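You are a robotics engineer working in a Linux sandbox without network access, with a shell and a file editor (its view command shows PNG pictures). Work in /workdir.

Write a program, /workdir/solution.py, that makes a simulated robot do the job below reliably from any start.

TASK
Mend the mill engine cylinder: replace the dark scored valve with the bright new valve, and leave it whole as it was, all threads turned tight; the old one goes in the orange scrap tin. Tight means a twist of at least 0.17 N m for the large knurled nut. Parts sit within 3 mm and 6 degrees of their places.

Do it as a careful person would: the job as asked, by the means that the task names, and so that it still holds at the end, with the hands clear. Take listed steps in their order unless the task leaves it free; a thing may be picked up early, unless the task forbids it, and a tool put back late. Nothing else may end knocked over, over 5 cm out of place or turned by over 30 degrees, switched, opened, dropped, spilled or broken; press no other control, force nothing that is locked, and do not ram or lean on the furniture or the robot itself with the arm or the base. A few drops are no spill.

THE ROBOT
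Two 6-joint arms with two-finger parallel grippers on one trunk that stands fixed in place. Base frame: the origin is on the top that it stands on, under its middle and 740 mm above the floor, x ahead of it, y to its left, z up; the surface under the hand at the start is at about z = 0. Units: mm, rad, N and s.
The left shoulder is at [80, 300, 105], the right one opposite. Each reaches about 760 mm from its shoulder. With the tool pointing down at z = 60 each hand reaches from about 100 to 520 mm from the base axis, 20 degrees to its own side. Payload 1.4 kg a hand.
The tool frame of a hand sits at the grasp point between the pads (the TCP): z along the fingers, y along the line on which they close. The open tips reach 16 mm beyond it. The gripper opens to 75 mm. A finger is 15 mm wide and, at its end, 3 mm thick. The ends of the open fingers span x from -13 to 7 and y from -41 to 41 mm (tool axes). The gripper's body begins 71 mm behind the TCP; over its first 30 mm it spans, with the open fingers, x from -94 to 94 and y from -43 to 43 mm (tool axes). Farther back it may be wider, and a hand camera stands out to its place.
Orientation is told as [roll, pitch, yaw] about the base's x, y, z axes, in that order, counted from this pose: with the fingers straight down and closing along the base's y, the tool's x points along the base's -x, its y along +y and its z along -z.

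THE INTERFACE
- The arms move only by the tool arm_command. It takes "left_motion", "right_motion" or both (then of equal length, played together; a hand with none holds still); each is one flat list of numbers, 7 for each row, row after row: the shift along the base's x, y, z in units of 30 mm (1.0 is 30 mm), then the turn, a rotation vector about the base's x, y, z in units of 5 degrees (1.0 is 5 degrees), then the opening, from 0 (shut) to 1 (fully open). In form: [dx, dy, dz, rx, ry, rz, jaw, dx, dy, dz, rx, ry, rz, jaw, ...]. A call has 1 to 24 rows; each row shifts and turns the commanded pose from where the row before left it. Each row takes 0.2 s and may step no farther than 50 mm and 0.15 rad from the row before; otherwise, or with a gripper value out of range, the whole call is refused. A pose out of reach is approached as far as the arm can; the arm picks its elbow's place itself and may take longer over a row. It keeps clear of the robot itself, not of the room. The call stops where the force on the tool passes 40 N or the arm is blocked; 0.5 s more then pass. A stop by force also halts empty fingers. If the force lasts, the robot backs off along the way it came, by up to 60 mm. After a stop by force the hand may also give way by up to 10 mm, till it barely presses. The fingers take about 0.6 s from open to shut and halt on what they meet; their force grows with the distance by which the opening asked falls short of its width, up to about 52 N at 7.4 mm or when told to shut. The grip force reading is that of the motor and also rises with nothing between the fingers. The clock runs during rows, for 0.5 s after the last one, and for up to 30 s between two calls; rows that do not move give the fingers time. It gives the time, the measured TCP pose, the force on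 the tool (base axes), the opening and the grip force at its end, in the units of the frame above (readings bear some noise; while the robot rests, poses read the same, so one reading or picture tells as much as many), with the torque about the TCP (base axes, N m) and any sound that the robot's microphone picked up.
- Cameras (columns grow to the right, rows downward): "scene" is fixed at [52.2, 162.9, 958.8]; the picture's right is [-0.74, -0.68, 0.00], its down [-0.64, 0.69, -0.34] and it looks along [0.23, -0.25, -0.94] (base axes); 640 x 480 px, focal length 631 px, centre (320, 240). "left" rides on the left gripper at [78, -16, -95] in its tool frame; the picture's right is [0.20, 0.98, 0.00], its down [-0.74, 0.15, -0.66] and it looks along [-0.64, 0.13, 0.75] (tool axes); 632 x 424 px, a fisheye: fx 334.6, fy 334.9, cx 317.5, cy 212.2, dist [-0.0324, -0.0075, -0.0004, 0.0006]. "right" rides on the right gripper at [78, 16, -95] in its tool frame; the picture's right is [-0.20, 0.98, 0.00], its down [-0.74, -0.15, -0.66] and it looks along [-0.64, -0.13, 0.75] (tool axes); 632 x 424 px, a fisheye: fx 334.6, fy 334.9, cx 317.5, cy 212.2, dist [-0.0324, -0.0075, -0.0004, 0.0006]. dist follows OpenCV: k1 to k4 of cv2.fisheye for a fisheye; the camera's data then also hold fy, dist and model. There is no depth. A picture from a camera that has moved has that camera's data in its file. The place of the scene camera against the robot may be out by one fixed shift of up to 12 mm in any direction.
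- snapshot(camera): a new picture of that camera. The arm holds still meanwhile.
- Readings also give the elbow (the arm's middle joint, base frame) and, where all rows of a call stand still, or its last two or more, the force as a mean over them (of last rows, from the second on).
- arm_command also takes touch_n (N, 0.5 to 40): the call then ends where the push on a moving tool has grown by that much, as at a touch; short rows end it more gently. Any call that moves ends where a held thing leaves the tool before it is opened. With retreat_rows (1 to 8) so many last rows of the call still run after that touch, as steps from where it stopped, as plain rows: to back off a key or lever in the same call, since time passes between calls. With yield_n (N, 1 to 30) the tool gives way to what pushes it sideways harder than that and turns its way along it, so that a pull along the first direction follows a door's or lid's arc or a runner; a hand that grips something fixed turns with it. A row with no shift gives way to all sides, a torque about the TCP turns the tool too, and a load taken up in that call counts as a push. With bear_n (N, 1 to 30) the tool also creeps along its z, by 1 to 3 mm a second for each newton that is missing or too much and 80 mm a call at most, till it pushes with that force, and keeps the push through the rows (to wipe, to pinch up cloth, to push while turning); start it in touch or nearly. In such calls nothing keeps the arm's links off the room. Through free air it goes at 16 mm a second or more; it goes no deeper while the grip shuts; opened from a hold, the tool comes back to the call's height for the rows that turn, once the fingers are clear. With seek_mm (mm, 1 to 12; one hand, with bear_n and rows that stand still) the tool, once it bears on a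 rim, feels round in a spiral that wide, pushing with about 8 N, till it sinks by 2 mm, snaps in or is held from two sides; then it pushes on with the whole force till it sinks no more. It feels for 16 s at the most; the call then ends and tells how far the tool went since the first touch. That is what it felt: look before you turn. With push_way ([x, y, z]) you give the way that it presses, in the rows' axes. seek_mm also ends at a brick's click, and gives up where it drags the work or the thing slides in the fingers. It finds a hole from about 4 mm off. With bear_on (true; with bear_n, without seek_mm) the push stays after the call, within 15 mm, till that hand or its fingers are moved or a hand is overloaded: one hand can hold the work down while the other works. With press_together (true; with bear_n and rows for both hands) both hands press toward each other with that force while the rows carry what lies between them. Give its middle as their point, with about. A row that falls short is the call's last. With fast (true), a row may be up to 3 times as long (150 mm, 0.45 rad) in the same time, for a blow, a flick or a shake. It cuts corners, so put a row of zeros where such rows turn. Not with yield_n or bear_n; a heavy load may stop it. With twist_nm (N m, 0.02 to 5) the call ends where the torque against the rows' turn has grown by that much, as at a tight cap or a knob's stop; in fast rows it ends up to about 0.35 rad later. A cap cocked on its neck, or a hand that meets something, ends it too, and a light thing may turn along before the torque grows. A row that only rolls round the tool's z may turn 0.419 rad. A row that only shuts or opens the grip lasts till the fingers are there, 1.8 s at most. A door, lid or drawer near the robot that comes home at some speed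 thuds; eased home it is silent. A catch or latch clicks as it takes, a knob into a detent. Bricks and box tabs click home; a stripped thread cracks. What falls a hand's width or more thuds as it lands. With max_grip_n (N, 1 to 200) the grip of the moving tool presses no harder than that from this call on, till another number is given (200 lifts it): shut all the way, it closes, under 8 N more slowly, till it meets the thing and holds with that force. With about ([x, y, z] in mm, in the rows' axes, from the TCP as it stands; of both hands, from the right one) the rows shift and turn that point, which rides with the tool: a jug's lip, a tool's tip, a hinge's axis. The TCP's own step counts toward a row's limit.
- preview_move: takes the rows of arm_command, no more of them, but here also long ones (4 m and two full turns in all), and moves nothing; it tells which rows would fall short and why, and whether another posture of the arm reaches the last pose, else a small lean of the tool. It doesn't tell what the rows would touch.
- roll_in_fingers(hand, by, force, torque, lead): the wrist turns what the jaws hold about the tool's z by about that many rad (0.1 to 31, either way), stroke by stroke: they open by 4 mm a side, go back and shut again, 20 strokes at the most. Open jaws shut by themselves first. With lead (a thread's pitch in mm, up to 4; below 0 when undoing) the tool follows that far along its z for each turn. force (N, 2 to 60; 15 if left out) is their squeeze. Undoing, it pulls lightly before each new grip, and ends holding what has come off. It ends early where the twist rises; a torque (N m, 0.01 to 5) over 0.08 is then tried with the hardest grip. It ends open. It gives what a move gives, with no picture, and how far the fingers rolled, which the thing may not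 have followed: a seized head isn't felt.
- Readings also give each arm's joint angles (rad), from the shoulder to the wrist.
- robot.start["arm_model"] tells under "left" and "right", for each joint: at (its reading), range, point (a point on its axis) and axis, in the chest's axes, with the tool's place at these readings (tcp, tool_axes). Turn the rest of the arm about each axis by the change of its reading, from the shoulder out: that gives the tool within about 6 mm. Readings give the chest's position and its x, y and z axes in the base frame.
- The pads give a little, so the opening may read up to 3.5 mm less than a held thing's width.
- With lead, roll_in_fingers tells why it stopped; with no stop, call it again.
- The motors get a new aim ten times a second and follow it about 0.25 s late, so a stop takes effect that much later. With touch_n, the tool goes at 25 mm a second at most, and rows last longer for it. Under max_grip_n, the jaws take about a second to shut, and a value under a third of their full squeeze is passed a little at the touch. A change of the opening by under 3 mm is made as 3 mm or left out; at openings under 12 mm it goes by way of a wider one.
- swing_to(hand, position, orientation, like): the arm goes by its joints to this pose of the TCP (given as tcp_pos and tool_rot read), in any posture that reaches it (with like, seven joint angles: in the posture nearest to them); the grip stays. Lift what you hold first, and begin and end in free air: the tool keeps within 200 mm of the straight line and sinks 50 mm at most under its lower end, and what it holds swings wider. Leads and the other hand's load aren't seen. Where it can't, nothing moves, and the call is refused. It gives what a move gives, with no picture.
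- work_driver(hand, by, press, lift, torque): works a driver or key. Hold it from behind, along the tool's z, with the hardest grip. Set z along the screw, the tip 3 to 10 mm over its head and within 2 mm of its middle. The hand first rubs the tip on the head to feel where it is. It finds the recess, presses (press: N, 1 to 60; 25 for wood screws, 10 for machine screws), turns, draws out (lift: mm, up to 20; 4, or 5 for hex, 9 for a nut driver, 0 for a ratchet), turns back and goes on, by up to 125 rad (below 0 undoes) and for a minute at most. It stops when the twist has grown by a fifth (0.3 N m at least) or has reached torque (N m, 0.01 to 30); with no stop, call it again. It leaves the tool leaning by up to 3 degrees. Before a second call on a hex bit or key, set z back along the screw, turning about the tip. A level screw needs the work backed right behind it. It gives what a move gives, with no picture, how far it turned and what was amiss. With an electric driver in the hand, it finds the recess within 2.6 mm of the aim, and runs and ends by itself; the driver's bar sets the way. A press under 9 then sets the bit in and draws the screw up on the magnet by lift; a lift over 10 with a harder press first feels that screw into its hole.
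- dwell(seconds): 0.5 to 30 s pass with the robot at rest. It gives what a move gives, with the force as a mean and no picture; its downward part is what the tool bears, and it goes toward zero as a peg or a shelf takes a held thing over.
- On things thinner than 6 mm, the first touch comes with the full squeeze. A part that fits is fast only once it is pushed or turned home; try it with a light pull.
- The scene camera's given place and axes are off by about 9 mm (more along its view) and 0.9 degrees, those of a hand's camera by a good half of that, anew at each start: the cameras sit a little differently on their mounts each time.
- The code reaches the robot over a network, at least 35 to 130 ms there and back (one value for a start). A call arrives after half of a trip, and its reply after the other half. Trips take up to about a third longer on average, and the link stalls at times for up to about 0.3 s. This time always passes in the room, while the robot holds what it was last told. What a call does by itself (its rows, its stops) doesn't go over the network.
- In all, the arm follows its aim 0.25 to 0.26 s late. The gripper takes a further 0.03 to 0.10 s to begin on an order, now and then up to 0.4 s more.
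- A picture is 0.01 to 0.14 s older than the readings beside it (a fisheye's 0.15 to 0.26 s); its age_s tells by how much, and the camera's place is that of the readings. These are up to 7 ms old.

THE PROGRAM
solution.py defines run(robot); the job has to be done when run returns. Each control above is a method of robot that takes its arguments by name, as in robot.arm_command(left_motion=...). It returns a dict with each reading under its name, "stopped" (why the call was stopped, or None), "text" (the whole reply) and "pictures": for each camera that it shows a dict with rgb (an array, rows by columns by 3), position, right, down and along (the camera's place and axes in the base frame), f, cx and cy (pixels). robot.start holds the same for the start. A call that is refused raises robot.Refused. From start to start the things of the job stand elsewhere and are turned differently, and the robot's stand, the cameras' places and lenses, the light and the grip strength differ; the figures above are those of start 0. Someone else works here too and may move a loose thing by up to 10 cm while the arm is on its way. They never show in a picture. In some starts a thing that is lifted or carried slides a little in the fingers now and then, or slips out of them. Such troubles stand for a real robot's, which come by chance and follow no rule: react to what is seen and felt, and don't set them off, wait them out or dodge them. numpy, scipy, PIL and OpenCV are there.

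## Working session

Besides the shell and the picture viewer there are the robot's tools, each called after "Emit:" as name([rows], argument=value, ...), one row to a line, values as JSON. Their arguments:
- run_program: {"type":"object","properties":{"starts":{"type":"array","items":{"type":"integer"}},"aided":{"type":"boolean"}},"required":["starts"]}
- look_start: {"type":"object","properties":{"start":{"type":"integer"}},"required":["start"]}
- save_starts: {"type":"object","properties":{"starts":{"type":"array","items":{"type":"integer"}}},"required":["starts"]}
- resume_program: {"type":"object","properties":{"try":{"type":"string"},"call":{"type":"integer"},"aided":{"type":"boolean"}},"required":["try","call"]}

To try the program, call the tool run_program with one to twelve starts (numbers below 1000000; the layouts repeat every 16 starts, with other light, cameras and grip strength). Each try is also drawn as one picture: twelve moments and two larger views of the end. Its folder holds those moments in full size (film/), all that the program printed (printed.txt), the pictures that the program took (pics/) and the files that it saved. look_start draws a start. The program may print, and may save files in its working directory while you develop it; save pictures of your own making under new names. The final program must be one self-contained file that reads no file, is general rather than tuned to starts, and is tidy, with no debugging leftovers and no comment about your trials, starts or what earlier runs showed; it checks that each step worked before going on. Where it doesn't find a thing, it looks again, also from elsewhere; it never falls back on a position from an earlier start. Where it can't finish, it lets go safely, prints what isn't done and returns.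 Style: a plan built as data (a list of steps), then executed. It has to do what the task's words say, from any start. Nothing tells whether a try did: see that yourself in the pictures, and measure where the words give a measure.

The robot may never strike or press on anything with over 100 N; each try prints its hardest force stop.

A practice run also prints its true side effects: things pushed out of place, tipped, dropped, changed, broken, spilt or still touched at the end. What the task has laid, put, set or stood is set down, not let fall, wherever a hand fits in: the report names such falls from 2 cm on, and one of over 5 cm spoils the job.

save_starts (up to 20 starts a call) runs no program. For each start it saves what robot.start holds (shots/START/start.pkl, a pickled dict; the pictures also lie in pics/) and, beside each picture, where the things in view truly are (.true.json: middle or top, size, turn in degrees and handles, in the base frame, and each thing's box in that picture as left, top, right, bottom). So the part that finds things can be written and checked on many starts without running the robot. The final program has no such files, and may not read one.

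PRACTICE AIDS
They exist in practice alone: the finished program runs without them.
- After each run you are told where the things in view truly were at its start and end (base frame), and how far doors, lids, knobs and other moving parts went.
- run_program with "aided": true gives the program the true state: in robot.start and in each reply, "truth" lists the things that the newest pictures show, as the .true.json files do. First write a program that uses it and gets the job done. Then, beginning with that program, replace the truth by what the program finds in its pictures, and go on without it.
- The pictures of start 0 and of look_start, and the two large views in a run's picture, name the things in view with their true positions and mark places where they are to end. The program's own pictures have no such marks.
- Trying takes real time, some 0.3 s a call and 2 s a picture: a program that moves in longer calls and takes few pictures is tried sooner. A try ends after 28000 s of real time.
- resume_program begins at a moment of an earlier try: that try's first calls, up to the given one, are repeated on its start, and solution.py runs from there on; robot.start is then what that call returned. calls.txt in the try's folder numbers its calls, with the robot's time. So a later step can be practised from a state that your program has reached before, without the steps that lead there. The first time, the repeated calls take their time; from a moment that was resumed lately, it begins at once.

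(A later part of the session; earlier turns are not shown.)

Emit:
run_program(starts=[2,0,15,11,1], aided=true)

```text
start 2: the program ran to its end; ended at 258 s after 179 calls; force stops 0; side effects: none; picture: runs/011_start2/film.png
truly, at the start (base frame, mm): bright new valve middle [234.0, -60.0, 21.0], turned -56.0 degrees; blue valve chest middle [290.0, 75.0, 92.0], turned -90.0 degrees; bright chest plate middle [290.0, 75.0, 107.0], turned -90.0 degrees; large knurled nut middle [290.0, 104.0, 118.0], turned -90.0 degrees; large knurled nut middle [290.0, 46.0, 118.0], turned -90.0 degrees; orange scrap tin top [365.0, -125.0, 16.0], turned -90.0 degrees; orange scrap tin middle [365.0, -125.0, 23.0], turned -90.0 degrees; valve repair board middle [345.0, 75.0, 6.0], turned -90.0 degrees; blue mill cylinder middle [290.0, 75.0, 68.0], turned -90.0 degrees; yellow duster middle [329.0, 556.0, 13.0], its own corners [[216.0, 480.0, 1.0], [433.0, 486.0, 1.0], [429.0, 641.0, 1.0], [228.0, 640.0, 1.0]], 40% lying open; valve leaflet middle [609.0, 77.0, 133.0], turned -90.0 degrees
truly, at the end (base frame, mm): bright new valve middle [234.0, -60.0, 21.0], turned -56.0 degrees; blue valve chest middle [290.0, 75.0, 92.0], turned -90.0 degrees; bright chest plate middle [290.0, 75.0, 107.0], turned -90.0 degrees; large knurled nut middle [290.0, 104.0, 118.0], turned 30.0 degrees; large knurled nut middle [290.0, 46.0, 118.0], turned -90.0 degrees; orange scrap tin top [365.0, -125.0, 16.0], turned -90.0 degrees; blue mill cylinder middle [290.0, 75.0, 68.0], turned -90.0 degrees; valve repair board middle [345.0, 75.0, 6.0], turned -90.0 degrees; orange scrap tin middle [365.0, -125.0, 23.0], turned -90.0 degrees; valve leaflet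 middle [609.0, 77.0, 133.0], turned -90.0 degrees

start 0: the program crashed; ended at 148 s after 95 calls; force stops 0; side effects: lv nut1 on the floor; lv block is still touched; picture: runs/011_start0/film.png
truly, at the start (base frame, mm): bright new valve middle [236.0, -209.0, 21.0], turned 66.0 degrees; blue valve chest middle [240.0, 25.0, 92.0], turned -90.0 degrees; bright chest plate middle [240.0, 25.0, 107.0], turned -90.0 degrees; large knurled nut middle [240.0, 54.0, 118.0], turned -90.0 degrees; large knurled nut middle [240.0, -4.0, 118.0], turned -90.0 degrees; orange scrap tin top [315.0, -175.0, 16.0], turned -90.0 degrees; orange scrap tin middle [315.0, -175.0, 23.0], turned -90.0 degrees; yellow duster middle [279.0, 506.0, 13.0], its own corners [[166.0, 430.0, 1.0], [383.0, 436.0, 1.0], [379.0, 591.0, 1.0], [178.0, 590.0, 1.0]], 40% lying open; valve leaflet middle [565.0, 66.0, 133.0], turned -85.0 degrees; valve repair board middle [295.0, 25.0, 6.0], turned -90.0 degrees; blue mill cylinder middle [240.0, 25.0, 68.0], turned -90.0 degrees
truly, at the end (base frame, mm): bright new valve middle [236.0, -209.0, 21.0], turned 66.0 degrees; blue valve chest middle [240.0, 25.0, 92.0], turned -90.0 degrees; bright chest plate middle [240.0, 25.0, 107.0], turned -90.0 degrees; large knurled nut middle [240.0, 54.0, 118.0], turned -90.0 degrees; large knurled nut middle [-105.0, -157.0, 13.0], turned -177.0 degrees; orange scrap tin top [315.0, -175.0, 16.0], turned -90.0 degrees; blue mill cylinder middle [240.0, 25.0, 68.0], turned -90.0 degrees; valve repair board middle [295.0, 25.0, 6.0], turned -90.0 degrees; orange scrap tin middle [315.0, -175.0, 23.0], turned -90.0 degrees; valve leaflet middle [565.0, 66.0, 133.0], turned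 -85.0 degrees
Traceback (most recent call last):
  File "solution.py", line 1071, in run
    if k: close_on(A,nut,24.6,grip if k>2 else 200);show(A,'shut')
          ~~~~~~~~^^^^^^^^^^^^^^^^^^^^^^^^^^^^^^^^^
  File "solution.py", line 974, in close_on
    raise Trouble(f"the fingers did not close on the {part.name}")
<run_path>.Trouble: the fingers did not close on the front nut

start 15: the program crashed; ended at 157 s after 102 calls; force stops 0; side effects: lv block is still touched; picture: runs/011_start15/film.png
truly, at the start (base frame, mm): bright new valve middle [129.0, 16.0, 9.0], turned -61.0 degrees; blue valve chest middle [240.0, 175.0, 92.0], turned -90.0 degrees; bright chest plate middle [240.0, 175.0, 107.0], turned -90.0 degrees; large knurled nut middle [240.0, 204.0, 118.0], turned -90.0 degrees; large knurled nut middle [240.0, 146.0, 118.0], turned -90.0 degrees; orange scrap tin top [315.0, -25.0, 16.0], turned -90.0 degrees; valve leaflet middle [554.0, 300.0, 133.0], turned -88.0 degrees; valve repair board middle [295.0, 175.0, 6.0], turned -90.0 degrees; blue mill cylinder middle [240.0, 175.0, 68.0], turned -90.0 degrees; orange scrap tin middle [315.0, -25.0, 23.0], turned -90.0 degrees; yellow duster middle [279.0, 656.0, 13.0], its own corners [[166.0, 580.0, 1.0], [383.0, 586.0, 1.0], [379.0, 741.0, 1.0], [178.0, 740.0, 1.0]], 40% lying open
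truly, at the end (base frame, mm): bright new valve middle [129.0, 16.0, 9.0], turned -61.0 degrees; blue valve chest middle [240.0, 175.0, 92.0], turned -90.0 degrees; bright chest plate middle [240.0, 175.0, 107.0], turned -90.0 degrees; large knurled nut middle [240.0, 146.0, 118.0], turned -90.0 degrees; orange scrap tin top [315.0, -25.0, 16.0], turned -90.0 degrees; blue mill cylinder middle [240.0, 175.0, 68.0], turned -90.0 degrees; valve repair board middle [295.0, 175.0, 6.0], turned -90.0 degrees; orange scrap tin middle [315.0, -25.0, 23.0], turned -90.0 degrees; valve leaflet middle [554.0, 300.0, 133.0], turned -88.0 degrees
Traceback (most recent call last):
  File "solution.py", line 1071, in run
    if k: close_on(A,nut,24.6,grip if k>2 else 200);show(A,'shut')
          ~~~~~~~~^^^^^^^^^^^^^^^^^^^^^^^^^^^^^^^^^
  File "solution.py", line 974, in close_on
    raise Trouble(f"the fingers did not close on the {part.name}")
<run_path>.Trouble: the fingers did not close on the rear nut

start 11: the program ran to its end; ended at 312 s after 152 calls; force stops 0; side effects: none; picture: runs/011_start11/film.png
truly, at the start (base frame, mm): bright new valve middle [130.0, -130.0, 21.0], turned -99.0 degrees; blue valve chest middle [190.0, 25.0, 92.0], turned -90.0 degrees; bright chest plate middle [190.0, 25.0, 107.0], turned -90.0 degrees; large knurled nut middle [190.0, 54.0, 118.0], turned -90.0 degrees; large knurled nut middle [190.0, -4.0, 118.0], turned -90.0 degrees; orange scrap tin top [265.0, -175.0, 16.0], turned -90.0 degrees; orange scrap tin middle [265.0, -175.0, 23.0], turned -90.0 degrees; valve leaflet middle [512.0, 64.0, 133.0], turned -87.0 degrees; yellow duster middle [229.0, 506.0, 13.0], its own corners [[116.0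, 430.0, 1.0], [333.0, 436.0, 1.0], [329.0, 591.0, 1.0], [128.0, 590.0, 1.0]], 40% lying open; valve repair board middle [245.0, 25.0, 6.0], turned -90.0 degrees; blue mill cylinder middle [190.0, 25.0, 68.0], turned -90.0 degrees
truly, at the end (base frame, mm): bright new valve middle [130.0, -130.0, 21.0], turned -99.0 degrees; blue valve chest middle [190.0, 25.0, 92.0], turned -90.0 degrees; bright chest plate middle [190.0, 25.0, 107.0], turned -90.0 degrees; large knurled nut middle [190.0, 54.0, 118.0], turned -90.0 degrees; large knurled nut middle [190.0, -4.0, 118.0], turned 135.0 degrees; orange scrap tin top [265.0, -175.0, 16.0], turned -90.0 degrees; blue mill cylinder middle [190.0, 25.0, 68.0], turned -90.0 degrees; valve repair board middle [245.0, 25.0, 6.0], turned -90.0 degrees; orange scrap tin middle [265.0, -175.0, 23.0], turned -90.0 degrees; valve leaflet middle [512.0, 64.0, 133.0], turned -87.0 degrees

start 1: the program ran to its end; ended at 291 s after 149 calls; force stops 0; side effects: none; picture: runs/011_start1/film.png
truly, at the start (base frame, mm): bright new valve middle [191.0, -72.0, 21.0], turned -36.0 degrees; blue valve chest middle [240.0, 125.0, 92.0], turned -90.0 degrees; bright chest plate middle [240.0, 125.0, 107.0], turned -90.0 degrees; large knurled nut middle [240.0, 154.0, 118.0], turned -90.0 degrees; large knurled nut middle [240.0, 96.0, 118.0], turned -90.0 degrees; orange scrap tin top [315.0, -75.0, 16.0], turned -90.0 degrees; valve repair board middle [295.0, 125.0, 6.0], turned -90.0 degrees; valve leaflet middle [556.0, 118.0, 133.0], turned -88.0 degrees; blue mill cylinder middle [240.0, 125.0, 68.0], turned -90.0 degrees; orange scrap tin middle [315.0, -75.0, 23.0], turned -90.0 degrees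; yellow duster middle [279.0, 606.0, 13.0], its own corners [[166.0, 530.0, 1.0], [383.0, 536.0, 1.0], [379.0, 691.0, 1.0], [178.0, 690.0, 1.0]], 40% lying open
truly, at the end (base frame, mm): bright new valve middle [191.0, -72.0, 21.0], turned -36.0 degrees; blue valve chest middle [240.0, 125.0, 92.0], turned -90.0 degrees; bright chest plate middle [240.0, 125.0, 107.0], turned -90.0 degrees; large knurled nut middle [240.0, 154.0, 118.0], turned -90.0 degrees; large knurled nut middle [240.0, 96.0, 118.0], turned 43.0 degrees; orange scrap tin top [315.0, -75.0, 16.0], turned -90.0 degrees; blue mill cylinder middle [240.0, 125.0, 68.0], turned -90.0 degrees; valve repair board middle [295.0, 125.0, 6.0], turned -90.0 degrees; orange scrap tin middle [315.0, -75.0, 23.0], turned -90.0 degrees; valve leaflet middle [556.0, 118.0, 133.0], turned -88.0 degrees
```

```bash
cd /workdir; cut -c1-180 runs/011_start2/log.txt | sed 's/  */ /g'
```

```text
 look #11 t=11 l 0.62 at [-52.3 -37.7 168.1] moved [2.7 1.2 1. ] [ 2. -1. -1. 14. -3. -1.] [286.43 70.45 -1.62]
 look #13 t=16 l 0.62 at [ 2.6 -1.6 154.8] moved [ 2.8 -1.5 0.6] [ 12. -22. 22. 18. 2. 36.] [281.74 74.53 -1.58]
 look #16 t=24 l 0.52 at [ -0.4 -1.1 153.8] moved [ 0.5 -1. -1.9] [ 8. -8. 12. 19. -4. 36.] [284.19 73.19 -1.58]
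 look #19 t=28 l 0.56 at [-28.2 1.6 153.9] moved [ 0.1 -0.1 0.6] [ 4. 2. -2. 25. -9. 29.] [285.85 71.89 -1.59]
 look #21 t=29 l 0.57 at [-30.1 0.4 130.5] moved [-0.4 0.4 0.2] [ 0. 11. -13. 29. -10. 27.] [287.31 70.78 -1.59]
#28 t=37 turned p [-28.71 -0.94 130.91] z [ 0.06 -0.63] yaw 160.0 F [-1.7 -2.3 0.3] T [ 0. -0.34 -0.02] gap 23.4 59.6
#32 t=44 turned p [-28.31 -1.03 131.9 ] z [ 0.25 -0.58] yaw 160.2 F [ 1.9 -1.9 2. ] T [ 0.23 0.28 -0.08] gap 23.8 60.5
#36 t=51 turned p [-28.81 -0.93 131.61] z [ 0.21 -0.69] yaw 160.3 F [ 1.7 -2.1 1.8] T [ 0.27 0.22 -0.07] gap 23.8 60.3
#40 t=59 turned p [-29.01 -1.04 133.29] z [ 0.28 -0.35] yaw 160.4 F [ 0.6 -2.6 1.4] T [ 0.25 -0.03 -0.05] gap 23.4 59.9
#44 t=66 turned p [-28.02 -1.52 132.9 ] z [ 0.08 -0.52] yaw 160.5 F [ 1.1 -1. 1.1] T [ 0.19 0.14 -0.05] gap 23.4 60.5
#48 t=73 turned p [-28.21 -1.43 133.7 ] z [ 0.2 -0.56] yaw 160.3 F [ 2. -1.9 0.8] T [ 0.25 0.23 -0.02] gap 23.4 60.0
#52 t=80 turned p [-28.91 -0.73 133.81] z [ 0.32 -0.73] yaw 160.6 F [ 0.6 -1.3 0.5] T [ 0.12 0.01 -0.07] gap 23.4 60.0
#56 t=88 turned p [-28. -1.32 134.8 ] z [ 0.66 -0.49] yaw 160.3 F [ 0.3 -1.7 1.8] T [ 0.24 0.17 -0.06] gap 23.8 60.0
#60 t=95 turned p [-28.2 -0.92 134.82] z [ 0.46 -0.85] yaw 160.3 F [ 0.1 -2.3 1.8] T [ 0.18 0.02 -0.1 ] gap 23.8 59.8
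#66 t=104 turned p [-28.41 -0.93 135.92] z [ 0.11 -0.96] yaw 160.4 F [ 1. -1.3 1.4] T [ 0.03 -0.04 -0.03] gap 23.4 60.2
 look #69 t=106 l 0.69 at [-29.2 0.4 153.7] moved [0.4 1.4 0.4] [ 6. 10. -15. 26. -2. 37.] [286.98 70.15 -1.58] held 0.61 [-1.5 0.2 11.6] [-2.5 0.1]
[('nut', [291.0, 106.0, 143.0], -75.0, 1), ('nut', [290.0, 46.0, 118.0], -90.0, 0)]
 look #70 t=106 l 0.70 at [-29.6 0.7 154.3] moved [-0.5 0.3 0.6] [ 7. 10. -17. 28. -0. 41.] [286.91 69.78 -1.58] held 0.64 [-2.3 0.2 12.6] [-1.9 0.2]
 look #76 t=110 l 0.72 at [-27. -0.6 143.8] moved [-0.1 0.2 -0.2] [ 8. 10. -16. 29. 1. 45.] [286.58 69.73 -1.58] held 0.71 [-4.1 0.4 14.5] [0. 0.3]
 look #83 t=115 l 0.71 at [-25. -1.6 145.9] moved [ 1.2 -0.4 0.7] [ 12. 4. -12. 25. 2. 44.] [286.06 70.36 -1.58] held 0.76 [-5.7 0.5 16.4] [1.5 0.3]
#89 t=120 above p [-22.54 -1.45 147.77] z [0.06 0.18] yaw 160.1 F [0.3 0.5 0.7] T [0.02 0. 0.02] gap 23.4 60.0
[('nut', [289.0, 101.0, 135.0], -75.0, 0), ('nut', [290.0, 46.0, 118.0], -90.0, 0)]
#90 t=121 down p [-22.5 -0.32 141.87] z [0.19 0.19] yaw 160.1 F [0.6 1. 4.5] T [0.08 0. 0.03] gap 23.4 59.7
[('nut', [290.0, 100.0, 130.0], -75.0, 0), ('nut', [290.0, 46.0, 118.0], -90.0, 0)] [-27.97 1.19 125.51]
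 look #91 t=121 l 0.71 at [-23.7 -0.2 141.4] moved [-1.2 0.1 -0.5] [ 9. 7. -14. 30. 2. 45.] [286. 70.27 -1.58] held 0.82 [-5.8 0.5 16.4] [1.7 0.5]
#92 t=124 turned p [-28.33 1.09 141.52] z [-0.19 0.44] yaw -57.4 F [ 1.4 -0.1 2. ] T [0.02 0.01 0.05] gap 23.4 60.0
[('nut', [290.0, 103.0, 128.0], 67.0, 0), ('nut', [290.0, 46.0, 118.0], -90.0, 0)]
 look #95 t=128 l 0.63 at [-26.8 -0.9 135.9] moved [-0.5 -0.7 -0.7] [ 8. 9. -15. 28. 5. 32.] [287.26 70.04 -1.58]
#96 t=129 shut p [-27.51 -1.37 135.82] z [0.45 0.11] yaw 159.4 F [ 1.5 -0.6 0.1] T [ 0.06 0.06 -0.04] gap 23.8 60.6
#97 t=131 turned p [-29.19 1.81 136.56] z [-0.36 1.15] yaw -57.4 F [ 2.4 -1.2 2. ] T [0.17 0.34 0.03] gap 23.8 60.1
[('nut', [290.0, 104.0, 124.0], -149.0, 0), ('nut', [290.0, 46.0, 118.0], -90.0, 0)]
#100 t=136 shut p [-27.51 -1.27 136.12] z [ 0.45 -0.19] yaw 159.9 F [ 2. -0.1 0. ] T [ 0.03 0.02 -0.03] gap 23.8 59.7
#101 t=138 turned p [-29.2 1.9 136.65] z [-0.18 0.85] yaw -57.4 F [ 0.1 -0.1 1.5] T [0.14 0.24 0.05] gap 23.8 60.1
[('nut', [290.0, 104.0, 123.0], -5.0, 0), ('nut', [290.0, 46.0, 118.0], -90.0, 0)]
pull False
#103 t=140 pulled p [-29.4 1.9 136.66] z [-0.25 0.74] yaw -57.5 F [ 1.9 -1. 2.4] T [0.18 0.29 0. ] gap 23.8 59.8
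#106 t=146 shut p [-27.42 -1.06 134.62] z [ 0.35 -0.27] yaw 160.3 F [ 0.5 -0.1 0. ] T [-0.04 -0.03 0.07] gap 24.2 9.4
#107 t=148 turned p [-29.09 2. 135.45] z [-0.22 0.9 ] yaw -57.1 F [ 2. -2.3 2.2] T [0.06 0.07 0.06] gap 24.2 9.4
[('nut', [290.0, 104.0, 123.0], 138.0, 0), ('nut', [290.0, 46.0, 118.0], -90.0, 0)]
#110 t=154 shut p [-28.01 -0.87 135.62] z [ 0.39 -0.17] yaw 160.1 F [ 1.6 -0.3 0.7] T [ 0.01 -0.04 -0.01] gap 24.2 7.0
#111 t=156 turned p [-29.19 1.7 135.74] z [-0.06 0.86] yaw -57.4 F [ 0.9 -0.2 2.2] T [0.05 0.07 0.05] gap 24.2 7.1
[('nut', [290.0, 104.0, 122.0], -78.0, 0), ('nut', [290.0, 46.0, 118.0], -90.0, 0)]
 look #114 t=160 l 0.63 at [-25.8 -0.1 134.7] moved [1. 0.3 0.2] [ 9. 16. -22. 29. 5. 34.] [288.4 69.89 -1.57]
#115 t=162 shut p [-26.1 -0.89 134.36] z [0.59 0.01] yaw 160.1 F [-0.4 -0.3 0.6] T [ 0.01 0.04 -0.03] gap 24.2 12.4
#116 t=165 turned p [-28.5 2.63 134.65] z [-0.06 0.65] yaw -57.1 F [1.6 0.7 1.6] T [-0.1 -0.06 0.03] gap 24.2 12.9
[('nut', [290.0, 104.0, 121.0], 66.0, 0), ('nut', [290.0, 46.0, 118.0], -90.0, 0)]
#119 t=171 shut p [-27.39 -0.48 133.67] z [0.72 0.01] yaw 160.1 F [1.8 0. 1.2] T [0.02 0.05 0.01] gap 24.6 7.2
#120 t=173 turned p [-27.91 1.32 134.05] z [0.22 0.42] yaw -57.1 F [ 0.5 -1. 1.4] T [-0.08 0.01 0.04] gap 24.6 8.0
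[('nut', [290.0, 104.0, 121.0], -150.0, 0), ('nut', [290.0, 46.0, 118.0], -90.0, 0)]
#123 t=179 shut p [-27. -0.68 133.37] z [0.59 0.01] yaw 160.2 F [ 0.6 -0.5 -0.3] T [ 0.04 0.06 -0.05] gap 24.6 5.8
#124 t=182 turned p [-27.51 1.13 133.94] z [0.24 0.7 ] yaw -57.2 F [ 0.5 0.8 -0.6] T [-0.03 0. 0.05] gap 24.6 5.9
[('nut', [290.0, 104.0, 120.0], -4.0, 0), ('nut', [290.0, 46.0, 118.0], -90.0, 0)]
#127 t=188 shut p [-27. -0.67 132.87] z [ 0.65 -0.14] yaw 160.3 F [ 0.1 -0.5 0.5] T [0.03 0.03 0. ] gap 24.2 12.8
#128 t=190 turned p [-28.2 1.64 133.34] z [0.19 0.8 ] yaw -57.2 F [ 1. -1. 2.1] T [0.13 0.13 0.05] gap 24.2 12.8
[('nut', [290.0, 104.0, 120.0], 138.0, 0), ('nut', [290.0, 46.0, 118.0], -90.0, 0)]
 look #131 t=194 l 0.65 at [-27.3 0.4 133.6] moved [-0.5 -0.1 0.3] [ 8. 14. -21. 30. 4. 43.] [288.3 69.82 -1.57]
#132 t=196 shut p [-27.88 -0.43 133.43] z [ 0.71 -0.11] yaw 160.7 F [ 1.2 -1.4 0.9] T [0.08 0.1 0. ] gap 24.2 7.2
#133 t=199 turned p [-29.06 1.03 133.55] z [0.07 0.58] yaw -57.2 F [ 2. -0.7 1.8] T [0.11 0.06 0.03] gap 24.2 7.0
[('nut', [290.0, 104.0, 119.0], -78.0, 0), ('nut', [290.0, 46.0, 118.0], -90.0, 0)]
#136 t=205 shut p [-27.77 -0.63 132.74] z [ 0.61 -0.08] yaw 160.3 F [ 0.8 -0.2 -0.2] T [ 0. 0.1 -0.01] gap 24.2 12.2
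#137 t=208 turned p [-28.96 0.92 133.27] z [-0.05 0.32] yaw -56.8 F [ 0.8 -1. 0.4] T [-0.11 -0.04 0.06] gap 24.2 12.3
[('nut', [290.0, 104.0, 118.0], 66.0, 0), ('nut', [290.0, 46.0, 118.0], -90.0, 0)]
#140 t=213 shut p [-26.98 -0.93 132.23] z [ 0.58 -0.13] yaw 160.3 F [-0.1 -0.2 0.8] T [-0.04 -0.05 0.04] gap 24.6 8.2
#141 t=216 turned p [-28.07 -0.48 132.55] z [0.28 0.32] yaw -56.8 F [ 1. -1.4 2.4] T [-0.02 0.06 0.1 ] gap 24.6 7.3
[('nut', [290.0, 104.0, 118.0], 55.0, 0), ('nut', [290.0, 46.0, 118.0], -90.0, 0)]
#144 t=222 shut p [-27.88 -0.83 132.14] z [ 0.46 -0.14] yaw 160.2 F [0.5 0.2 0.2] T [-0.02 0.05 -0.02] gap 24.2 11.8
 #145 arm_command stopped in row 7 (left hand): the held thing left the tool; the commanded pose is now the measured one ['stopped in row 7 (left hand): the held thing left the t
#145 t=224 turned p [-14.86 8.15 131.4 ] z [3.31 2.17] yaw 24.5 F [ 1.2 -1.9 -0.3] T [-0.01 0. 0.03] gap 6.6 0.5
[('nut', [290.0, 104.0, 118.0], 49.0, 0), ('nut', [290.0, 46.0, 118.0], -90.0, 0)]
#148 t=230 shut p [-31.06 0.18 130.67] z [0.19 0.7 ] yaw 160.1 F [ 0.6 -0.1 0.1] T [ 0.07 0.05 -0.02] gap 24.2 9.0
#149 t=233 turned p [-27.29 -2.08 131.83] z [ 0.75 -0.02] yaw -57.2 F [-1.1 0. 1.7] T [-0.01 0.03 0.14] gap 24.2 8.8
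[('nut', [290.0, 104.0, 118.0], 47.0, 0), ('nut', [290.0, 46.0, 118.0], -90.0, 0)]
#152 t=238 shut p [-27.77 -0.92 130.64] z [0.45 0.6 ] yaw 160.0 F [ 2.3 -1. -0.1] T [ 0.22 0.31 -0.04] gap 23.4 60.2
#153 t=239 tight p [-28.95 -0.32 130.65] z [0.48 0.33] yaw 159.8 F [-1. -0.3 0.1] T [0.15 0.01 0.12] gap 23.4 59.8
 lag -0.025 [46.0, -90.0]
#154 t=240 tight p [-28.92 -0.24 130.66] z [0.49 0.25] yaw 158.7 F [-1.6 -0.5 -0.1] T [-0.08 -0.08 0.16] gap 23.4 59.9
 lag -0.031 [45.0, -90.0]
#155 t=240 tight p [-28.98 -0.26 130.67] z [0.41 0.27] yaw 157.6 F [ 0.1 -2.1 -0.5] T [0.2 0.33 0.18] gap 23.4 59.9
 lag -0.037 [44.0, -90.0]
#156 t=241 tight p [-28.84 -0.28 130.58] z [0.39 0.26] yaw 156.1 F [-0.1 -1.2 0.1] T [-0.1 0.06 0.29] gap 23.4 60.3
 lag -0.037 [43.0, -90.0]
#157 t=242 tight p [-28.91 -0.29 130.59] z [0.41 0.24] yaw 155.1 F [-0.7 -0.2 -0.4] T [-0.04 0.06 0.27] gap 23.4 59.8
 lag -0.044 [42.0, -90.0]
#158 t=243 tight p [-28.96 -0.22 130.6 ] z [0.42 0.15] yaw 153.5 F [-1.6 0.3 -0.5] T [ 0.07 -0.06 0.34] gap 23.4 60.3
 lag -0.04 [41.0, -90.0]
#159 t=243 tight p [-28.74 -0.64 130.61] z [0.4 0.28] yaw 152.4 F [ 0.6 -0.7 0. ] T [0.07 0.37 0.22] gap 23.4 60.3
 lag -0.048 [40.0, -90.0]
#160 t=244 tight p [-28.79 -0.67 130.53] z [0.4 0.19] yaw 150.7 F [-1. -1.3 0.7] T [-0.09 0.14 0.28] gap 23.4 60.3
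 lag -0.043 [38.0, -90.0]
#161 t=245 tight p [-28.46 -0.99 130.53] z [0.42 0.17] yaw 149.7 F [-1. 0.9 1. ] T [0.04 0.03 0.46] gap 23.4 59.5
 lag -0.051 [37.0, -90.0]
#162 t=246 tight p [-29.13 -0.42 130.55] z [0.23 0.01] yaw 148.4 F [-2.8 0.8 -0.6] T [-0.06 0. 0.4 ] gap 23.4 60.0
 lag -0.052 [37.0, -90.0]
#163 t=246 tight p [-28.29 -1.25 130.36] z [ 0.15 -0.16] yaw 146.7 F [-0.9 0.4 -0.3] T [-0.06 -0.03 0.29] gap 23.4 59.9
 lag -0.05 [37.0, -90.0]
#164 t=247 tight p [-29.65 -0.17 130.47] z [ 0.01 -0.21] yaw 145.6 F [-0.8 -1.5 -0.7] T [0.15 0.12 0.26] gap 23.4 60.0
 lag -0.051 [37.0, -90.0]
#165 t=248 tight p [-29. -0.62 130.39] z [ 0.22 -0.02] yaw 143.5 F [ 0.6 0. -0.8] T [0.13 0.25 0.24] gap 23.4 60.2
 lag -0.041 [36.0, -90.0]
#166 t=249 tight p [-29.46 -0.35 130.5 ] z [ 0.09 -0.06] yaw 142.0 F [ 0.8 -0.2 -0.3] T [0.1 0.19 0.3 ] gap 23.4 60.1
 lag -0.039 [36.0, -90.0]
#167 t=250 tight p [-29.23 -0.58 130.51] z [ 0.15 -0.12] yaw 140.7 F [ 0.6 -1.1 0.6] T [0.1 0.3 0.25] gap 23.4 60.0
 lag -0.041 [36.0, -90.0]
#168 t=250 tight p [-29.3 -0.61 130.42] z [-0.03 -0.2 ] yaw 139.3 F [-1.5 -0.2 -0.3] T [ 0.01 -0.01 0.24] gap 23.4 60.3
 lag -0.043 [36.0, -90.0]
#169 t=251 tight p [-29.27 -0.44 130.43] z [ 0.15 -0.05] yaw 138.0 F [ 0.5 0.3 -0.5] T [0.09 0.14 0.26] gap 23.4 59.7
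 lag -0.044 [36.0, -90.0]
#170 t=252 tight p [-29.45 -0.47 130.34] z [ 0. -0.07] yaw 136.9 F [-2.5 2. 0.2] T [-0.08 -0.09 0.44] gap 23.4 59.7
 lag -0.05 [35.0, -90.0]
#171 t=253 tight p [-29.41 -0.3 130.35] z [ 0.1 -0.18] yaw 135.4 F [-1. -1. 0.] T [0.29 0.15 0.31] gap 23.4 60.1
 lag -0.047 [34.0, -90.0]
#172 t=253 tight p [-29.59 -0.34 130.46] z [-0.14 -0.43] yaw 134.2 F [-2.4 0.2 0. ] T [-0.25 -0.08 0.37] gap 23.4 60.2
 lag -0.051 [34.0, -90.0]
#173 t=254 tight p [-29.27 -0.06 130.36] z [-0.03 -0.21] yaw 133.3 F [ 1.6 0.4 -0.3] T [0.14 0.32 0.33] gap 23.4 60.0
 lag -0.06 [33.0, -90.0]
#174 t=255 tight p [-29.24 -0.09 130.37] z [ 0.07 -0.15] yaw 132.2 F [-0.6 -0.5 0.2] T [0.3 0.16 0.36] gap 23.4 60.0
 lag -0.066 [32.0, -90.0]
#175 t=256 tight p [-29.31 -0.33 130.39] z [ 0.15 -0.44] yaw 130.4 F [-1.2 0. 0.1] T [0.26 0.11 0.39] gap 23.4 59.4
 lag -0.057 [30.0, -90.0]
#176 t=256 tight p [-29.39 -0.16 130.39] z [ 0.18 -0.29] yaw 129.5 F [-0.2 -0.1 0.3] T [0.26 0.33 0.4 ] gap 23.4 59.8
 lag -0.066 [30.0, -90.0]
 look #179 t=258 l 0.65 at [-29.5 -2.1 147.7] moved [0.1 1. 0.2] [ 4. 12. -19. 24. 1. 43.] [288.69 69.65 -1.57]
```

```bash
cd /workdir; f(){ cut -c1-230 runs/011_start$1/log.txt | sed 's/  */ /g' | sed -n '/held/,$p' | grep -v ' shut ' | sed "s/('nut', //g"; }; echo == 11; f 11 | cut -c1-210; echo == 1; f 1 | (head -22; echo ...; tail -22); echo == 0; f 0;  echo == 15; f 15
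```

```text
== 11
 look #67 t=110 l 0.65 at [ 30.5 -0. 153.6] moved [ 2.1 -0.1 1.4] [ 1. 2. -3. -1. 43. -49.] [195.12 30.18 -1.57] held 0.66 [-1.8 0.3 9.9] [-0.7 0.1]
[[190.0, 54.0, 118.0], -90.0, 0), [191.0, -4.0, 144.0], -76.0, 0)]
 look #68 t=110 l 0.65 at [ 30.5 -0. 153.6] moved [0. 0. 0.] [ 2. 3. -4. -1. 43. -47.] [195.01 29.86 -1.57] held 0.70 [-3.2 0.5 11.4] [0.8 0.2]
 look #76 t=116 l 0.66 at [ 31.8 -1.3 141.9] moved [-0.2 0. 0.2] [ 2. 1. -3. 1. 44. -44.] [194.81 30.14 -1.57] held 0.78 [-4.4 0.9 12.9] [2. 0.2]
 look #83 t=121 l 0.67 at [ 33.9 -2.3 143.3] moved [-0.2 0.4 -0.1] [ 1. 1. -2. 1. 45. -43.] [194.65 30.2 -1.57] held 0.79 [-5. 1.2 13.6] [2.6 0.2]
#85 t=123 above p [ 34.05 -3.1 145.07] z [-0.01 0.06] yaw 130.3 F [ 0.3 -1.8 0.2] T [0.03 0.02 0.02] gap 23.4 51.9
[[190.0, 54.0, 118.0], -90.0, 0), [189.0, -7.0, 135.0], -76.0, 0)]
#86 t=125 down p [ 35.37 -2.59 139.15] z [0.49 0.29] yaw 130.3 F [-0.1 -0.2 4.1] T [0.04 0.02 0.01] gap 23.4 52.1
[[190.0, 54.0, 118.0], -90.0, 0), [189.0, -8.0, 129.0], -76.0, 1)] [ 31.39 0.5 125.54]
 look #87 t=125 l 0.67 at [ 34.8 -2. 139.2] moved [-0.6 0.6 0. ] [ -0. 1. -2. 0. 46. -44.] [194.67 30.04 -1.57] held 0.84 [-5.1 1.1 13.7] [2.7 0. ]
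#88 t=128 turned p [ 29.55 2.34 135.55] z [-0.1 0.06] yaw -87.3 F [ 1.4 -2.2 0.5] T [ 0.17 -0.07 0.06] gap 23.4 52.2
[[190.0, 54.0, 118.0], -90.0, 0), [190.0, -4.0, 124.0], 66.0, 0)]
 look #91 t=131 l 0.68 at [ 31. -1. 135.3] moved [ 0.4 -2. -0. ] [ 4. 6. -8. 2. 45. -56.] [195.39 29.3 -1.56]
#93 t=136 turned p [ 31.18 1.08 136.18] z [ 0.57 -0.1 ] yaw -87.6 F [ 1.7 -3.1 2.5] T [0.44 0.2 0.02] gap 23.4 52.7
[[190.0, 54.0, 118.0], -90.0, 0), [190.0, -4.0, 124.0], -151.0, 0)]
#97 t=143 turned p [ 31.22 -1.71 134.16] z [ 0.31 -0.24] yaw -87.6 F [-0.2 -2.4 2.8] T [0.11 0.13 0.01] gap 23.4 51.9
[[190.0, 54.0, 118.0], -90.0, 0), [190.0, -4.0, 123.0], -9.0, 0)]
pull False
#99 t=144 pulled p [ 31.32 -1.63 134.05] z [ 0.19 -0.31] yaw -87.9 F [-1. -1.2 2.3] T [ 0.03 -0.01 0.02] gap 23.4 52.1
#103 t=153 turned p [ 31.1 -1.6 133.92] z [ 0.23 -0.53] yaw -87.4 F [-1.7 -0.8 1.5] T [-0.09 -0.04 0.03] gap 24.4 5.9
[[190.0, 54.0, 118.0], -90.0, 0), [190.0, -4.0, 122.0], 133.0, 0)]
#107 t=161 turned p [ 31.2 -1.21 134.32] z [ 0.22 -0.54] yaw -87.6 F [-1. -1.1 2.2] T [-0.02 -0.02 0.04] gap 24.7 5.5
[[190.0, 54.0, 118.0], -90.0, 0), [190.0, -4.0, 122.0], -84.0, 0)]
 look #110 t=165 l 0.66 at [ 29.9 1.4 131.8] moved [-0.2 0.1 -0.3] [ 1. 12. -14. 4. 47. -61.] [196.9 28.67 -1.56]
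#112 t=170 turned p [ 31.56 -1.47 132.38] z [ 0.58 -0.8 ] yaw -87.6 F [-0.2 -1.8 2.6] T [0.11 0.04 0.04] gap 24.2 6.4
[[190.0, 54.0, 118.0], -90.0, 0), [190.0, -4.0, 121.0], 60.0, 0)]
#116 t=179 turned p [ 31.69 -1.57 132.49] z [ 0.18 -0.61] yaw -87.4 F [-1.4 0.2 1.1] T [-0.09 -0.02 0.04] gap 24.2 5.6
[[190.0, 54.0, 118.0], -90.0, 0), [190.0, -4.0, 121.0], -156.0, 0)]
#120 t=187 turned p [ 31.49 -1.4 132.55] z [ 0.65 -0.4 ] yaw -87.9 F [-0.8 -1. 2.6] T [-0.01 0.06 0. ] gap 24.2 6.7
[[190.0, 54.0, 118.0], -90.0, 0), [190.0, -4.0, 120.0], -12.0, 0)]
#124 t=196 turned p [ 31.66 -1.27 131.48] z [ 0.59 -0.8 ] yaw -87.5 F [-0.5 -1.2 1.8] T [-0.01 -0.01 0.05] gap 24.2 6.2
[[190.0, 54.0, 118.0], -90.0, 0), [190.0, -4.0, 119.0], 130.0, 0)]
 look #127 t=199 l 0.63 at [ 30.5 2.5 131. ] moved [-0.1 0.6 -0.3] [ -6. 16. -18. 3. 45. -59.] [198.79 28.31 -1.55]
#129 t=205 turned p [ 31.43 -1.38 131.36] z [ 0.72 -0.5 ] yaw -87.5 F [-0.7 -0.9 1.8] T [-0.04 0.03 0.03] gap 24.7 7.3
[[190.0, 54.0, 118.0], -90.0, 0), [190.0, -4.0, 119.0], -87.0, 0)]
#133 t=213 turned p [ 31.62 0.44 130.66] z [ 0.6 -0.33] yaw -87.0 F [-0.5 -0.7 1.3] T [0.01 0. 0.09] gap 24.7 6.4
[[190.0, 54.0, 118.0], -90.0, 0), [190.0, -4.0, 118.0], 138.0, 0)]
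#137 t=221 turned p [ 30.99 1.94 131.39] z [ 0.69 -0.21] yaw -87.1 F [-0.4 -0.5 -0.2] T [ 0.01 -0.02 0.09] gap 24.7 5.3
[[190.0, 54.0, 118.0], -90.0, 0), [190.0, -4.0, 118.0], 138.0, 0)]
#141 t=229 turned p [ 31.41 0.33 131.17] z [ 0.71 -0.38] yaw -87.1 F [-0.5 -1. 0.4] T [0. 0. 0.12] gap 24.7 5.1
[[190.0, 54.0, 118.0], -90.0, 0), [190.0, -4.0, 118.0], 137.0, 0)]
#145 t=238 turned p [ 31.49 0.95 130.96] z [ 0.84 -0.43] yaw -86.9 F [ 0.1 -0.7 2.6] T [0.05 0. 0.08] gap 24.7 6.2
[[190.0, 54.0, 118.0], -90.0, 0), [190.0, -4.0, 118.0], 135.0, 0)]
 #148 roll_in_fingers the twist at the wrist rose to the torque asked for ['fingers rolled: 1.065', 'strokes: 3', 'stopped: the twist at the wrist rose to the torque asked for']
#148 t=276 rolled p [ 33. 3.67 128.7 ] z [-0.58 1.56] yaw 57.2 F [0.6 0.4 0.3] T [ 0.02 -0.03 -0.01] gap 74.6 0.1
[[190.0, 54.0, 118.0], -90.0, 0), [190.0, -4.0, 118.0], 134.0, 0)]
#149 t=310 rolled p [ 44.42 29.69 124.19] z [2.71 7.63] yaw 49.6 F [-0.4 0. 0.5] T [ 0. -0.01 -0.04] gap 0.0 32.4
[[190.0, 54.0, 118.0], -90.0, 0), [190.0, -4.0, 118.0], 135.0, 0)]
 look #152 t=312 l 0.70 at [ 43.2 29.7 142.5] moved [0.2 0.4 0.2] [ -6. 19. -22. 2. 47. -38.] [198.51 26.89 -1.56]
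== 1
 look #68 t=107 l 0.69 at [ 28.7 1.3 152.3] moved [1.2 0.8 0.7] [ 3. -3. -1. 7. 11. 23.] [239.68 124.69 -1.58] held 0.72 [-1.6 0.5 12.3] [ 2.2 -0.1]
[[240.0, 154.0, 118.0], -90.0, 0), [241.0, 96.0, 143.0], -72.0, 1)]
 look #69 t=107 l 0.69 at [ 28.8 1.3 152.4] moved [0.1 0. 0.1] [ 3. -3. -1. 7. 11. 25.] [239.69 124.67 -1.58] held 0.72 [-1.9 0.6 12.6] [ 2.5 -0.2]
 look #77 t=113 l 0.68 at [ 34.4 -1. 142.9] moved [ 0.4 -0.9 -0.1] [ 6. -4. -1. 8. 11. 27.] [239.6 124.96 -1.57] held 0.75 [-2. 0.6 12.9] [ 2.6 -0.2]
#82 t=117 above p [ 34.59 -0.54 144.61] z [0.07 0.09] yaw 151.9 F [ 0.6 -0.7 -0.8] T [ 0. -0.02 -0.01] gap 23.8 53.1
[[240.0, 154.0, 118.0], -90.0, 0), [239.0, 90.0, 135.0], -72.0, 1)]
#83 t=119 down p [ 33.51 -0.83 138.9 ] z [0.46 0.33] yaw 152.0 F [ 0.1 -1.1 4.4] T [0.08 0. 0.02] gap 23.8 53.1
[[240.0, 154.0, 118.0], -90.0, 0), [239.0, 91.0, 130.0], -72.0, 1)] [ 31.57 -0.38 126.01]
 look #84 t=119 l 0.67 at [ 33.6 -0.6 139. ] moved [0.1 0.2 0.1] [ 6. -3. -2. 10. 12. 28.] [239.56 125.14 -1.57] held 0.75 [-1.8 0.6 12.6] [ 2.2 -0.2]
#85 t=121 turned p [ 30.41 -0.62 138.56] z [0.41 0.83] yaw -66.3 F [-0.2 -1.5 2.4] T [-0.01 0. 0.05] gap 23.8 52.9
[[240.0, 154.0, 118.0], -90.0, 0), [241.0, 96.0, 128.0], 71.0, 1)]
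 look #88 t=125 l 0.66 at [ 29. 0.7 135.2] moved [0.4 0.1 0.2] [ 7. -4. -2. 7. 12. 27.] [239.6 125.14 -1.57]
#90 t=129 turned p [ 30.98 -1. 135.68] z [0.69 0.27] yaw -66.2 F [ 3.2 -1.8 2.4] T [0.04 0.31 0.1 ] gap 23.6 53.2
[[240.0, 154.0, 118.0], -90.0, 0), [240.0, 96.0, 124.0], -146.0, 0)]
#94 t=137 turned p [ 31.37 -1.89 134.77] z [0.84 0.2 ] yaw -66.4 F [ 1.3 -2.4 3.5] T [0.2 0.27 0.04] gap 23.4 52.8
[[240.0, 154.0, 118.0], -90.0, 0), [240.0, 96.0, 123.0], -4.0, 0)]
pull False
#96 t=138 pulled p [ 31.37 -1.59 134.97] z [0.84 0.2 ] yaw -66.5 F [-0.1 -0.9 3.5] T [0.07 0.09 0.01] gap 23.4 53.1
#100 t=147 turned p [ 30.99 -1. 133.28] z [0.7 0.4] yaw -66.1 F [ 1.3 -1.4 2.1] T [0.13 0.12 0.06] gap 23.9 13.5
[[240.0, 154.0, 118.0], -90.0, 0), [240.0, 96.0, 123.0], 138.0, 0)]
#104 t=155 turned p [ 31.48 -2.2 133.77] z [0.78 0.06] yaw -66.1 F [-0.5 -1. 1.4] T [-0.02 0.09 0. ] gap 23.9 13.1
[[240.0, 154.0, 118.0], -90.0, 0), [240.0, 96.0, 122.0], -79.0, 0)]
...
45 roll_in_fingers None ['fingers rolled: 2.007', 'strokes: 2']
#145 t=243 rolled p [ 28.54 -1.69 130.83] z [0.36 0.81] yaw 38.7 F [-0.2 0.7 -0.4] T [-0.04 0.01 0. ] gap 37.4 0.1
[[240.0, 154.0, 118.0], -90.0, 0), [240.0, 96.0, 118.0], 44.0, 0)]
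 #146 roll_in_fingers None ['fingers rolled: 2.007', 'strokes: 3']
#146 t=287 rolled p [ 30.23 -0.68 132.89] z [0.21 1.13] yaw 17.7 F [ 0.1 -1. 1. ] T [-0.03 -0.01 0.02] gap 74.7 0.1
[[240.0, 154.0, 118.0], -90.0, 0), [240.0, 96.0, 118.0], 43.0, 0)]
 #148 arm_command stopped in row 2 (left hand): the held thing left the tool; the commanded pose is now the measured one ['stopped in row 2 (left hand): the held thing left the tool; the commanded pose is now the measured one']
 look #149 t=291 l 0.58 at [ 27.3 -1. 144.3] moved [-0.1 0.8 -1.7] [-1. 5. -5. -1. 8. 37.] [241.65 123.5 -1.57]
== 0
 look #64 t=107 l 0.64 at [ 29.3 0. 152.8] moved [ 2. -0.2 1.2] [ 4. -7. 10. 27. 38. -41.] [235.09 31.02 -1.57] held 0.76 [ 0. 0.6 12.3] [0.3 0.4]
[[240.0, 54.0, 118.0], -90.0, 0), [238.0, -6.0, 143.0], -73.0, 1)]
 look #65 t=107 l 0.64 at [ 29.4 0. 152.8] moved [0. 0. 0.] [ 4. -8. 12. 27. 38. -38.] [234.81 31.32 -1.57] held 0.83 [-1.1 0.9 13.5] [1.5 0.4]
 look #73 t=114 l 0.63 at [ 30.1 -1. 145. ] moved [ 0.1 -0.6 -0.6] [ 5. -8. 13. 26. 36. -39.] [234.74 31.27 -1.57] held 0.87 [-1.5 0.9 14. ] [1.7 0.4]
#79 t=119 above p [ 30.45 -0.27 145.51] z [0.04 0.06] yaw 137.2 F [-0.4 0.5 -1.1] T [-0.01 -0.05 0.02] gap 23.4 52.0
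[[240.0, 54.0, 118.0], -90.0, 0), [238.0, -7.0, 137.0], -73.0, 1)]
#80 t=121 down p [ 30.53 -0.11 138.48] z [0.16 0.03] yaw 137.2 F [0.8 0.1 5.8] T [ 0.06 -0.02 0.03] gap 23.4 52.3
[[240.0, 54.0, 118.0], -90.0, 0), [238.0, -7.0, 130.0], -73.0, 1)] [ 28.86 0.24 124.46]
 look #81 t=121 l 0.63 at [ 30.2 0.1 138.9] moved [-0.3 0.2 0.4] [ 5. -10. 14. 27. 39. -38.] [234.76 31.46 -1.57] held 0.85 [-1.4 0.9 13.9] [1.6 0.3]
#82 t=124 turned p [ 31.81 1.04 140.36] z [1.24 0.7 ] yaw -80.5 F [ 0.1 -0.3 1.3] T [0.01 0.03 0.03] gap 23.4 52.3
[[240.0, 54.0, 118.0], -90.0, 0), [244.0, -5.0, 130.0], 69.0, 2)]
 look #85 t=127 l 0.63 at [ 29.2 -0.1 134. ] moved [ 0.4 -0.3 -0.4] [ 6. -6. 11. 28. 38. -39.] [234.77 31.11 -1.57]
#87 t=131 turned p [ 30.53 0.48 134.31] z [0.5 0.25] yaw -80.3 F [ 0.2 -2. 1.2] T [-0.01 0.03 0.02] gap 23.9 52.2
[[240.0, 54.0, 118.0], -90.0, 0), [235.0, -5.0, 125.0], -114.0, 49)]
#91 t=139 turned p [ 32.86 3.06 134.58] z [1.01 1.18] yaw -80.4 F [-0.1 0.3 0.1] T [-0.03 -0.03 0.03] gap 25.0 51.6
[[240.0, 54.0, 118.0], -90.0, 0), [248.0, -5.0, 125.0], 36.0, 44)]
pull True
#92 t=140 pulled p [ 27.98 2.76 138.18] z [0.14 0.82] yaw -80.2 F [-0.5 0.6 -1.7] T [ 0.02 -0.02 0. ] gap 25.0 52.2
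 #95 arm_command None ['heard: thud']
== 15
 look #66 t=109 l 0.81 at [-29. -0.6 157.6] moved [1.4 0.1 1.5] [ 3. 3. -17. -34. 4. 48.] [252.55 172.28 -1.57] held 0.56 [ 0.6 -0. 13.5] [-1.7 -0. ]
[[240.0, 204.0, 142.0], -74.0, 0), [240.0, 146.0, 118.0], -90.0, 0)]
 look #67 t=109 l 0.81 at [-28.9 -0.6 157.6] moved [ 0. -0.1 0. ] [ 3. 3. -17. -34. 3. 48.] [252.67 172.29 -1.57] held 0.58 [-0. 0.1 14.3] [-1.1 -0. ]
 look #75 t=116 l 0.77 at [-26.9 -0.1 144.3] moved [-0.1 -0.4 -0.3] [ 2. 3. -16. -35. 3. 45.] [252.89 172.34 -1.57] held 0.71 [-1.7 0.5 16.2] [ 1.1 -0.1]
 look #83 t=122 l 0.75 at [-24.5 -0.4 146.1] moved [0.2 0.6 0. ] [ 2. 4. -17. -37. 3. 45.] [253.09 172.39 -1.57] held 0.74 [-2.6 0.7 17.4] [ 2.3 -0. ]
 look #87 t=125 l 0.74 at [-24. 0.2 149. ] moved [-0.2 -0.1 0.1] [ 1. 4. -18. -35. 3. 46.] [253.12 172.39 -1.57] held 0.73 [-2.8 0.7 17.7] [ 2.6 -0. ]
#93 t=130 above p [-23.56 1.84 149.77] z [0.02 0.24] yaw 174.5 F [ 0.1 -0.6 -0.5] T [ 0.03 0.05 -0.01] gap 23.5 49.8
[[242.0, 198.0, 135.0], -75.0, 0), [240.0, 146.0, 118.0], -90.0, 0)]
#94 t=132 down p [-23.64 0.68 144.49] z [0.3 1.01] yaw 174.5 F [1.3 0.6 4.3] T [0.09 0.03 0.01] gap 23.5 50.2
[[241.0, 199.0, 130.0], -75.0, 1), [240.0, 146.0, 118.0], -90.0, 0)] [-26.43 0.53 126.79]
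 look #95 t=132 l 0.72 at [-23.6 0.4 144.7] moved [-0. -0.3 0.2] [ 2. 4. -18. -34. 3. 46.] [253.14 172.38 -1.57] held 0.75 [-2.6 0.8 17.5] [ 2.2 -0.1]
 #96 arm_command None ['the left tool went since the first touch: [0.4, -5.6, -1.8]']
#96 t=149 seek p [-17.77 0.89 142.9 ] z [ 1.59 -0.17] yaw 173.8 F [-0.3 2.3 9. ] T [0.12 0.01 0.01] gap 23.5 50.2
[[241.0, 193.0, 128.0], -75.0, 2), [240.0, 146.0, 118.0], -90.0, 0)] [-19.98 0.33 125.38]
 look #97 t=149 l 0.71 at [-18.1 0.8 142.6] moved [-0.3 -0.1 -0.3] [ -2. 4. -17. -34. 0. 46.] [253.27 172.41 -1.57] held 0.76 [-2.7 0.8 17.5] [ 2.6 -0.2]
#98 t=152 turned p [-37.5 4.32 142.52] z [-0.84 -0.66] yaw -42.6 F [-1.1 1.4 7. ] T [-0.05 0.05 -0.01] gap 23.5 49.9
[[245.0, 214.0, 128.0], 69.0, 1), [240.0, 146.0, 118.0], -90.0, 0)]
 #99 arm_command None ['heard: thud']
 look #101 t=156 l 0.72 at [-23.7 -1.4 129.6] moved [ 1.2 -0.5 -0.2] [ 2. 4. -16. -36. -1. 42.] [253.37 172.48 -1.57]
```

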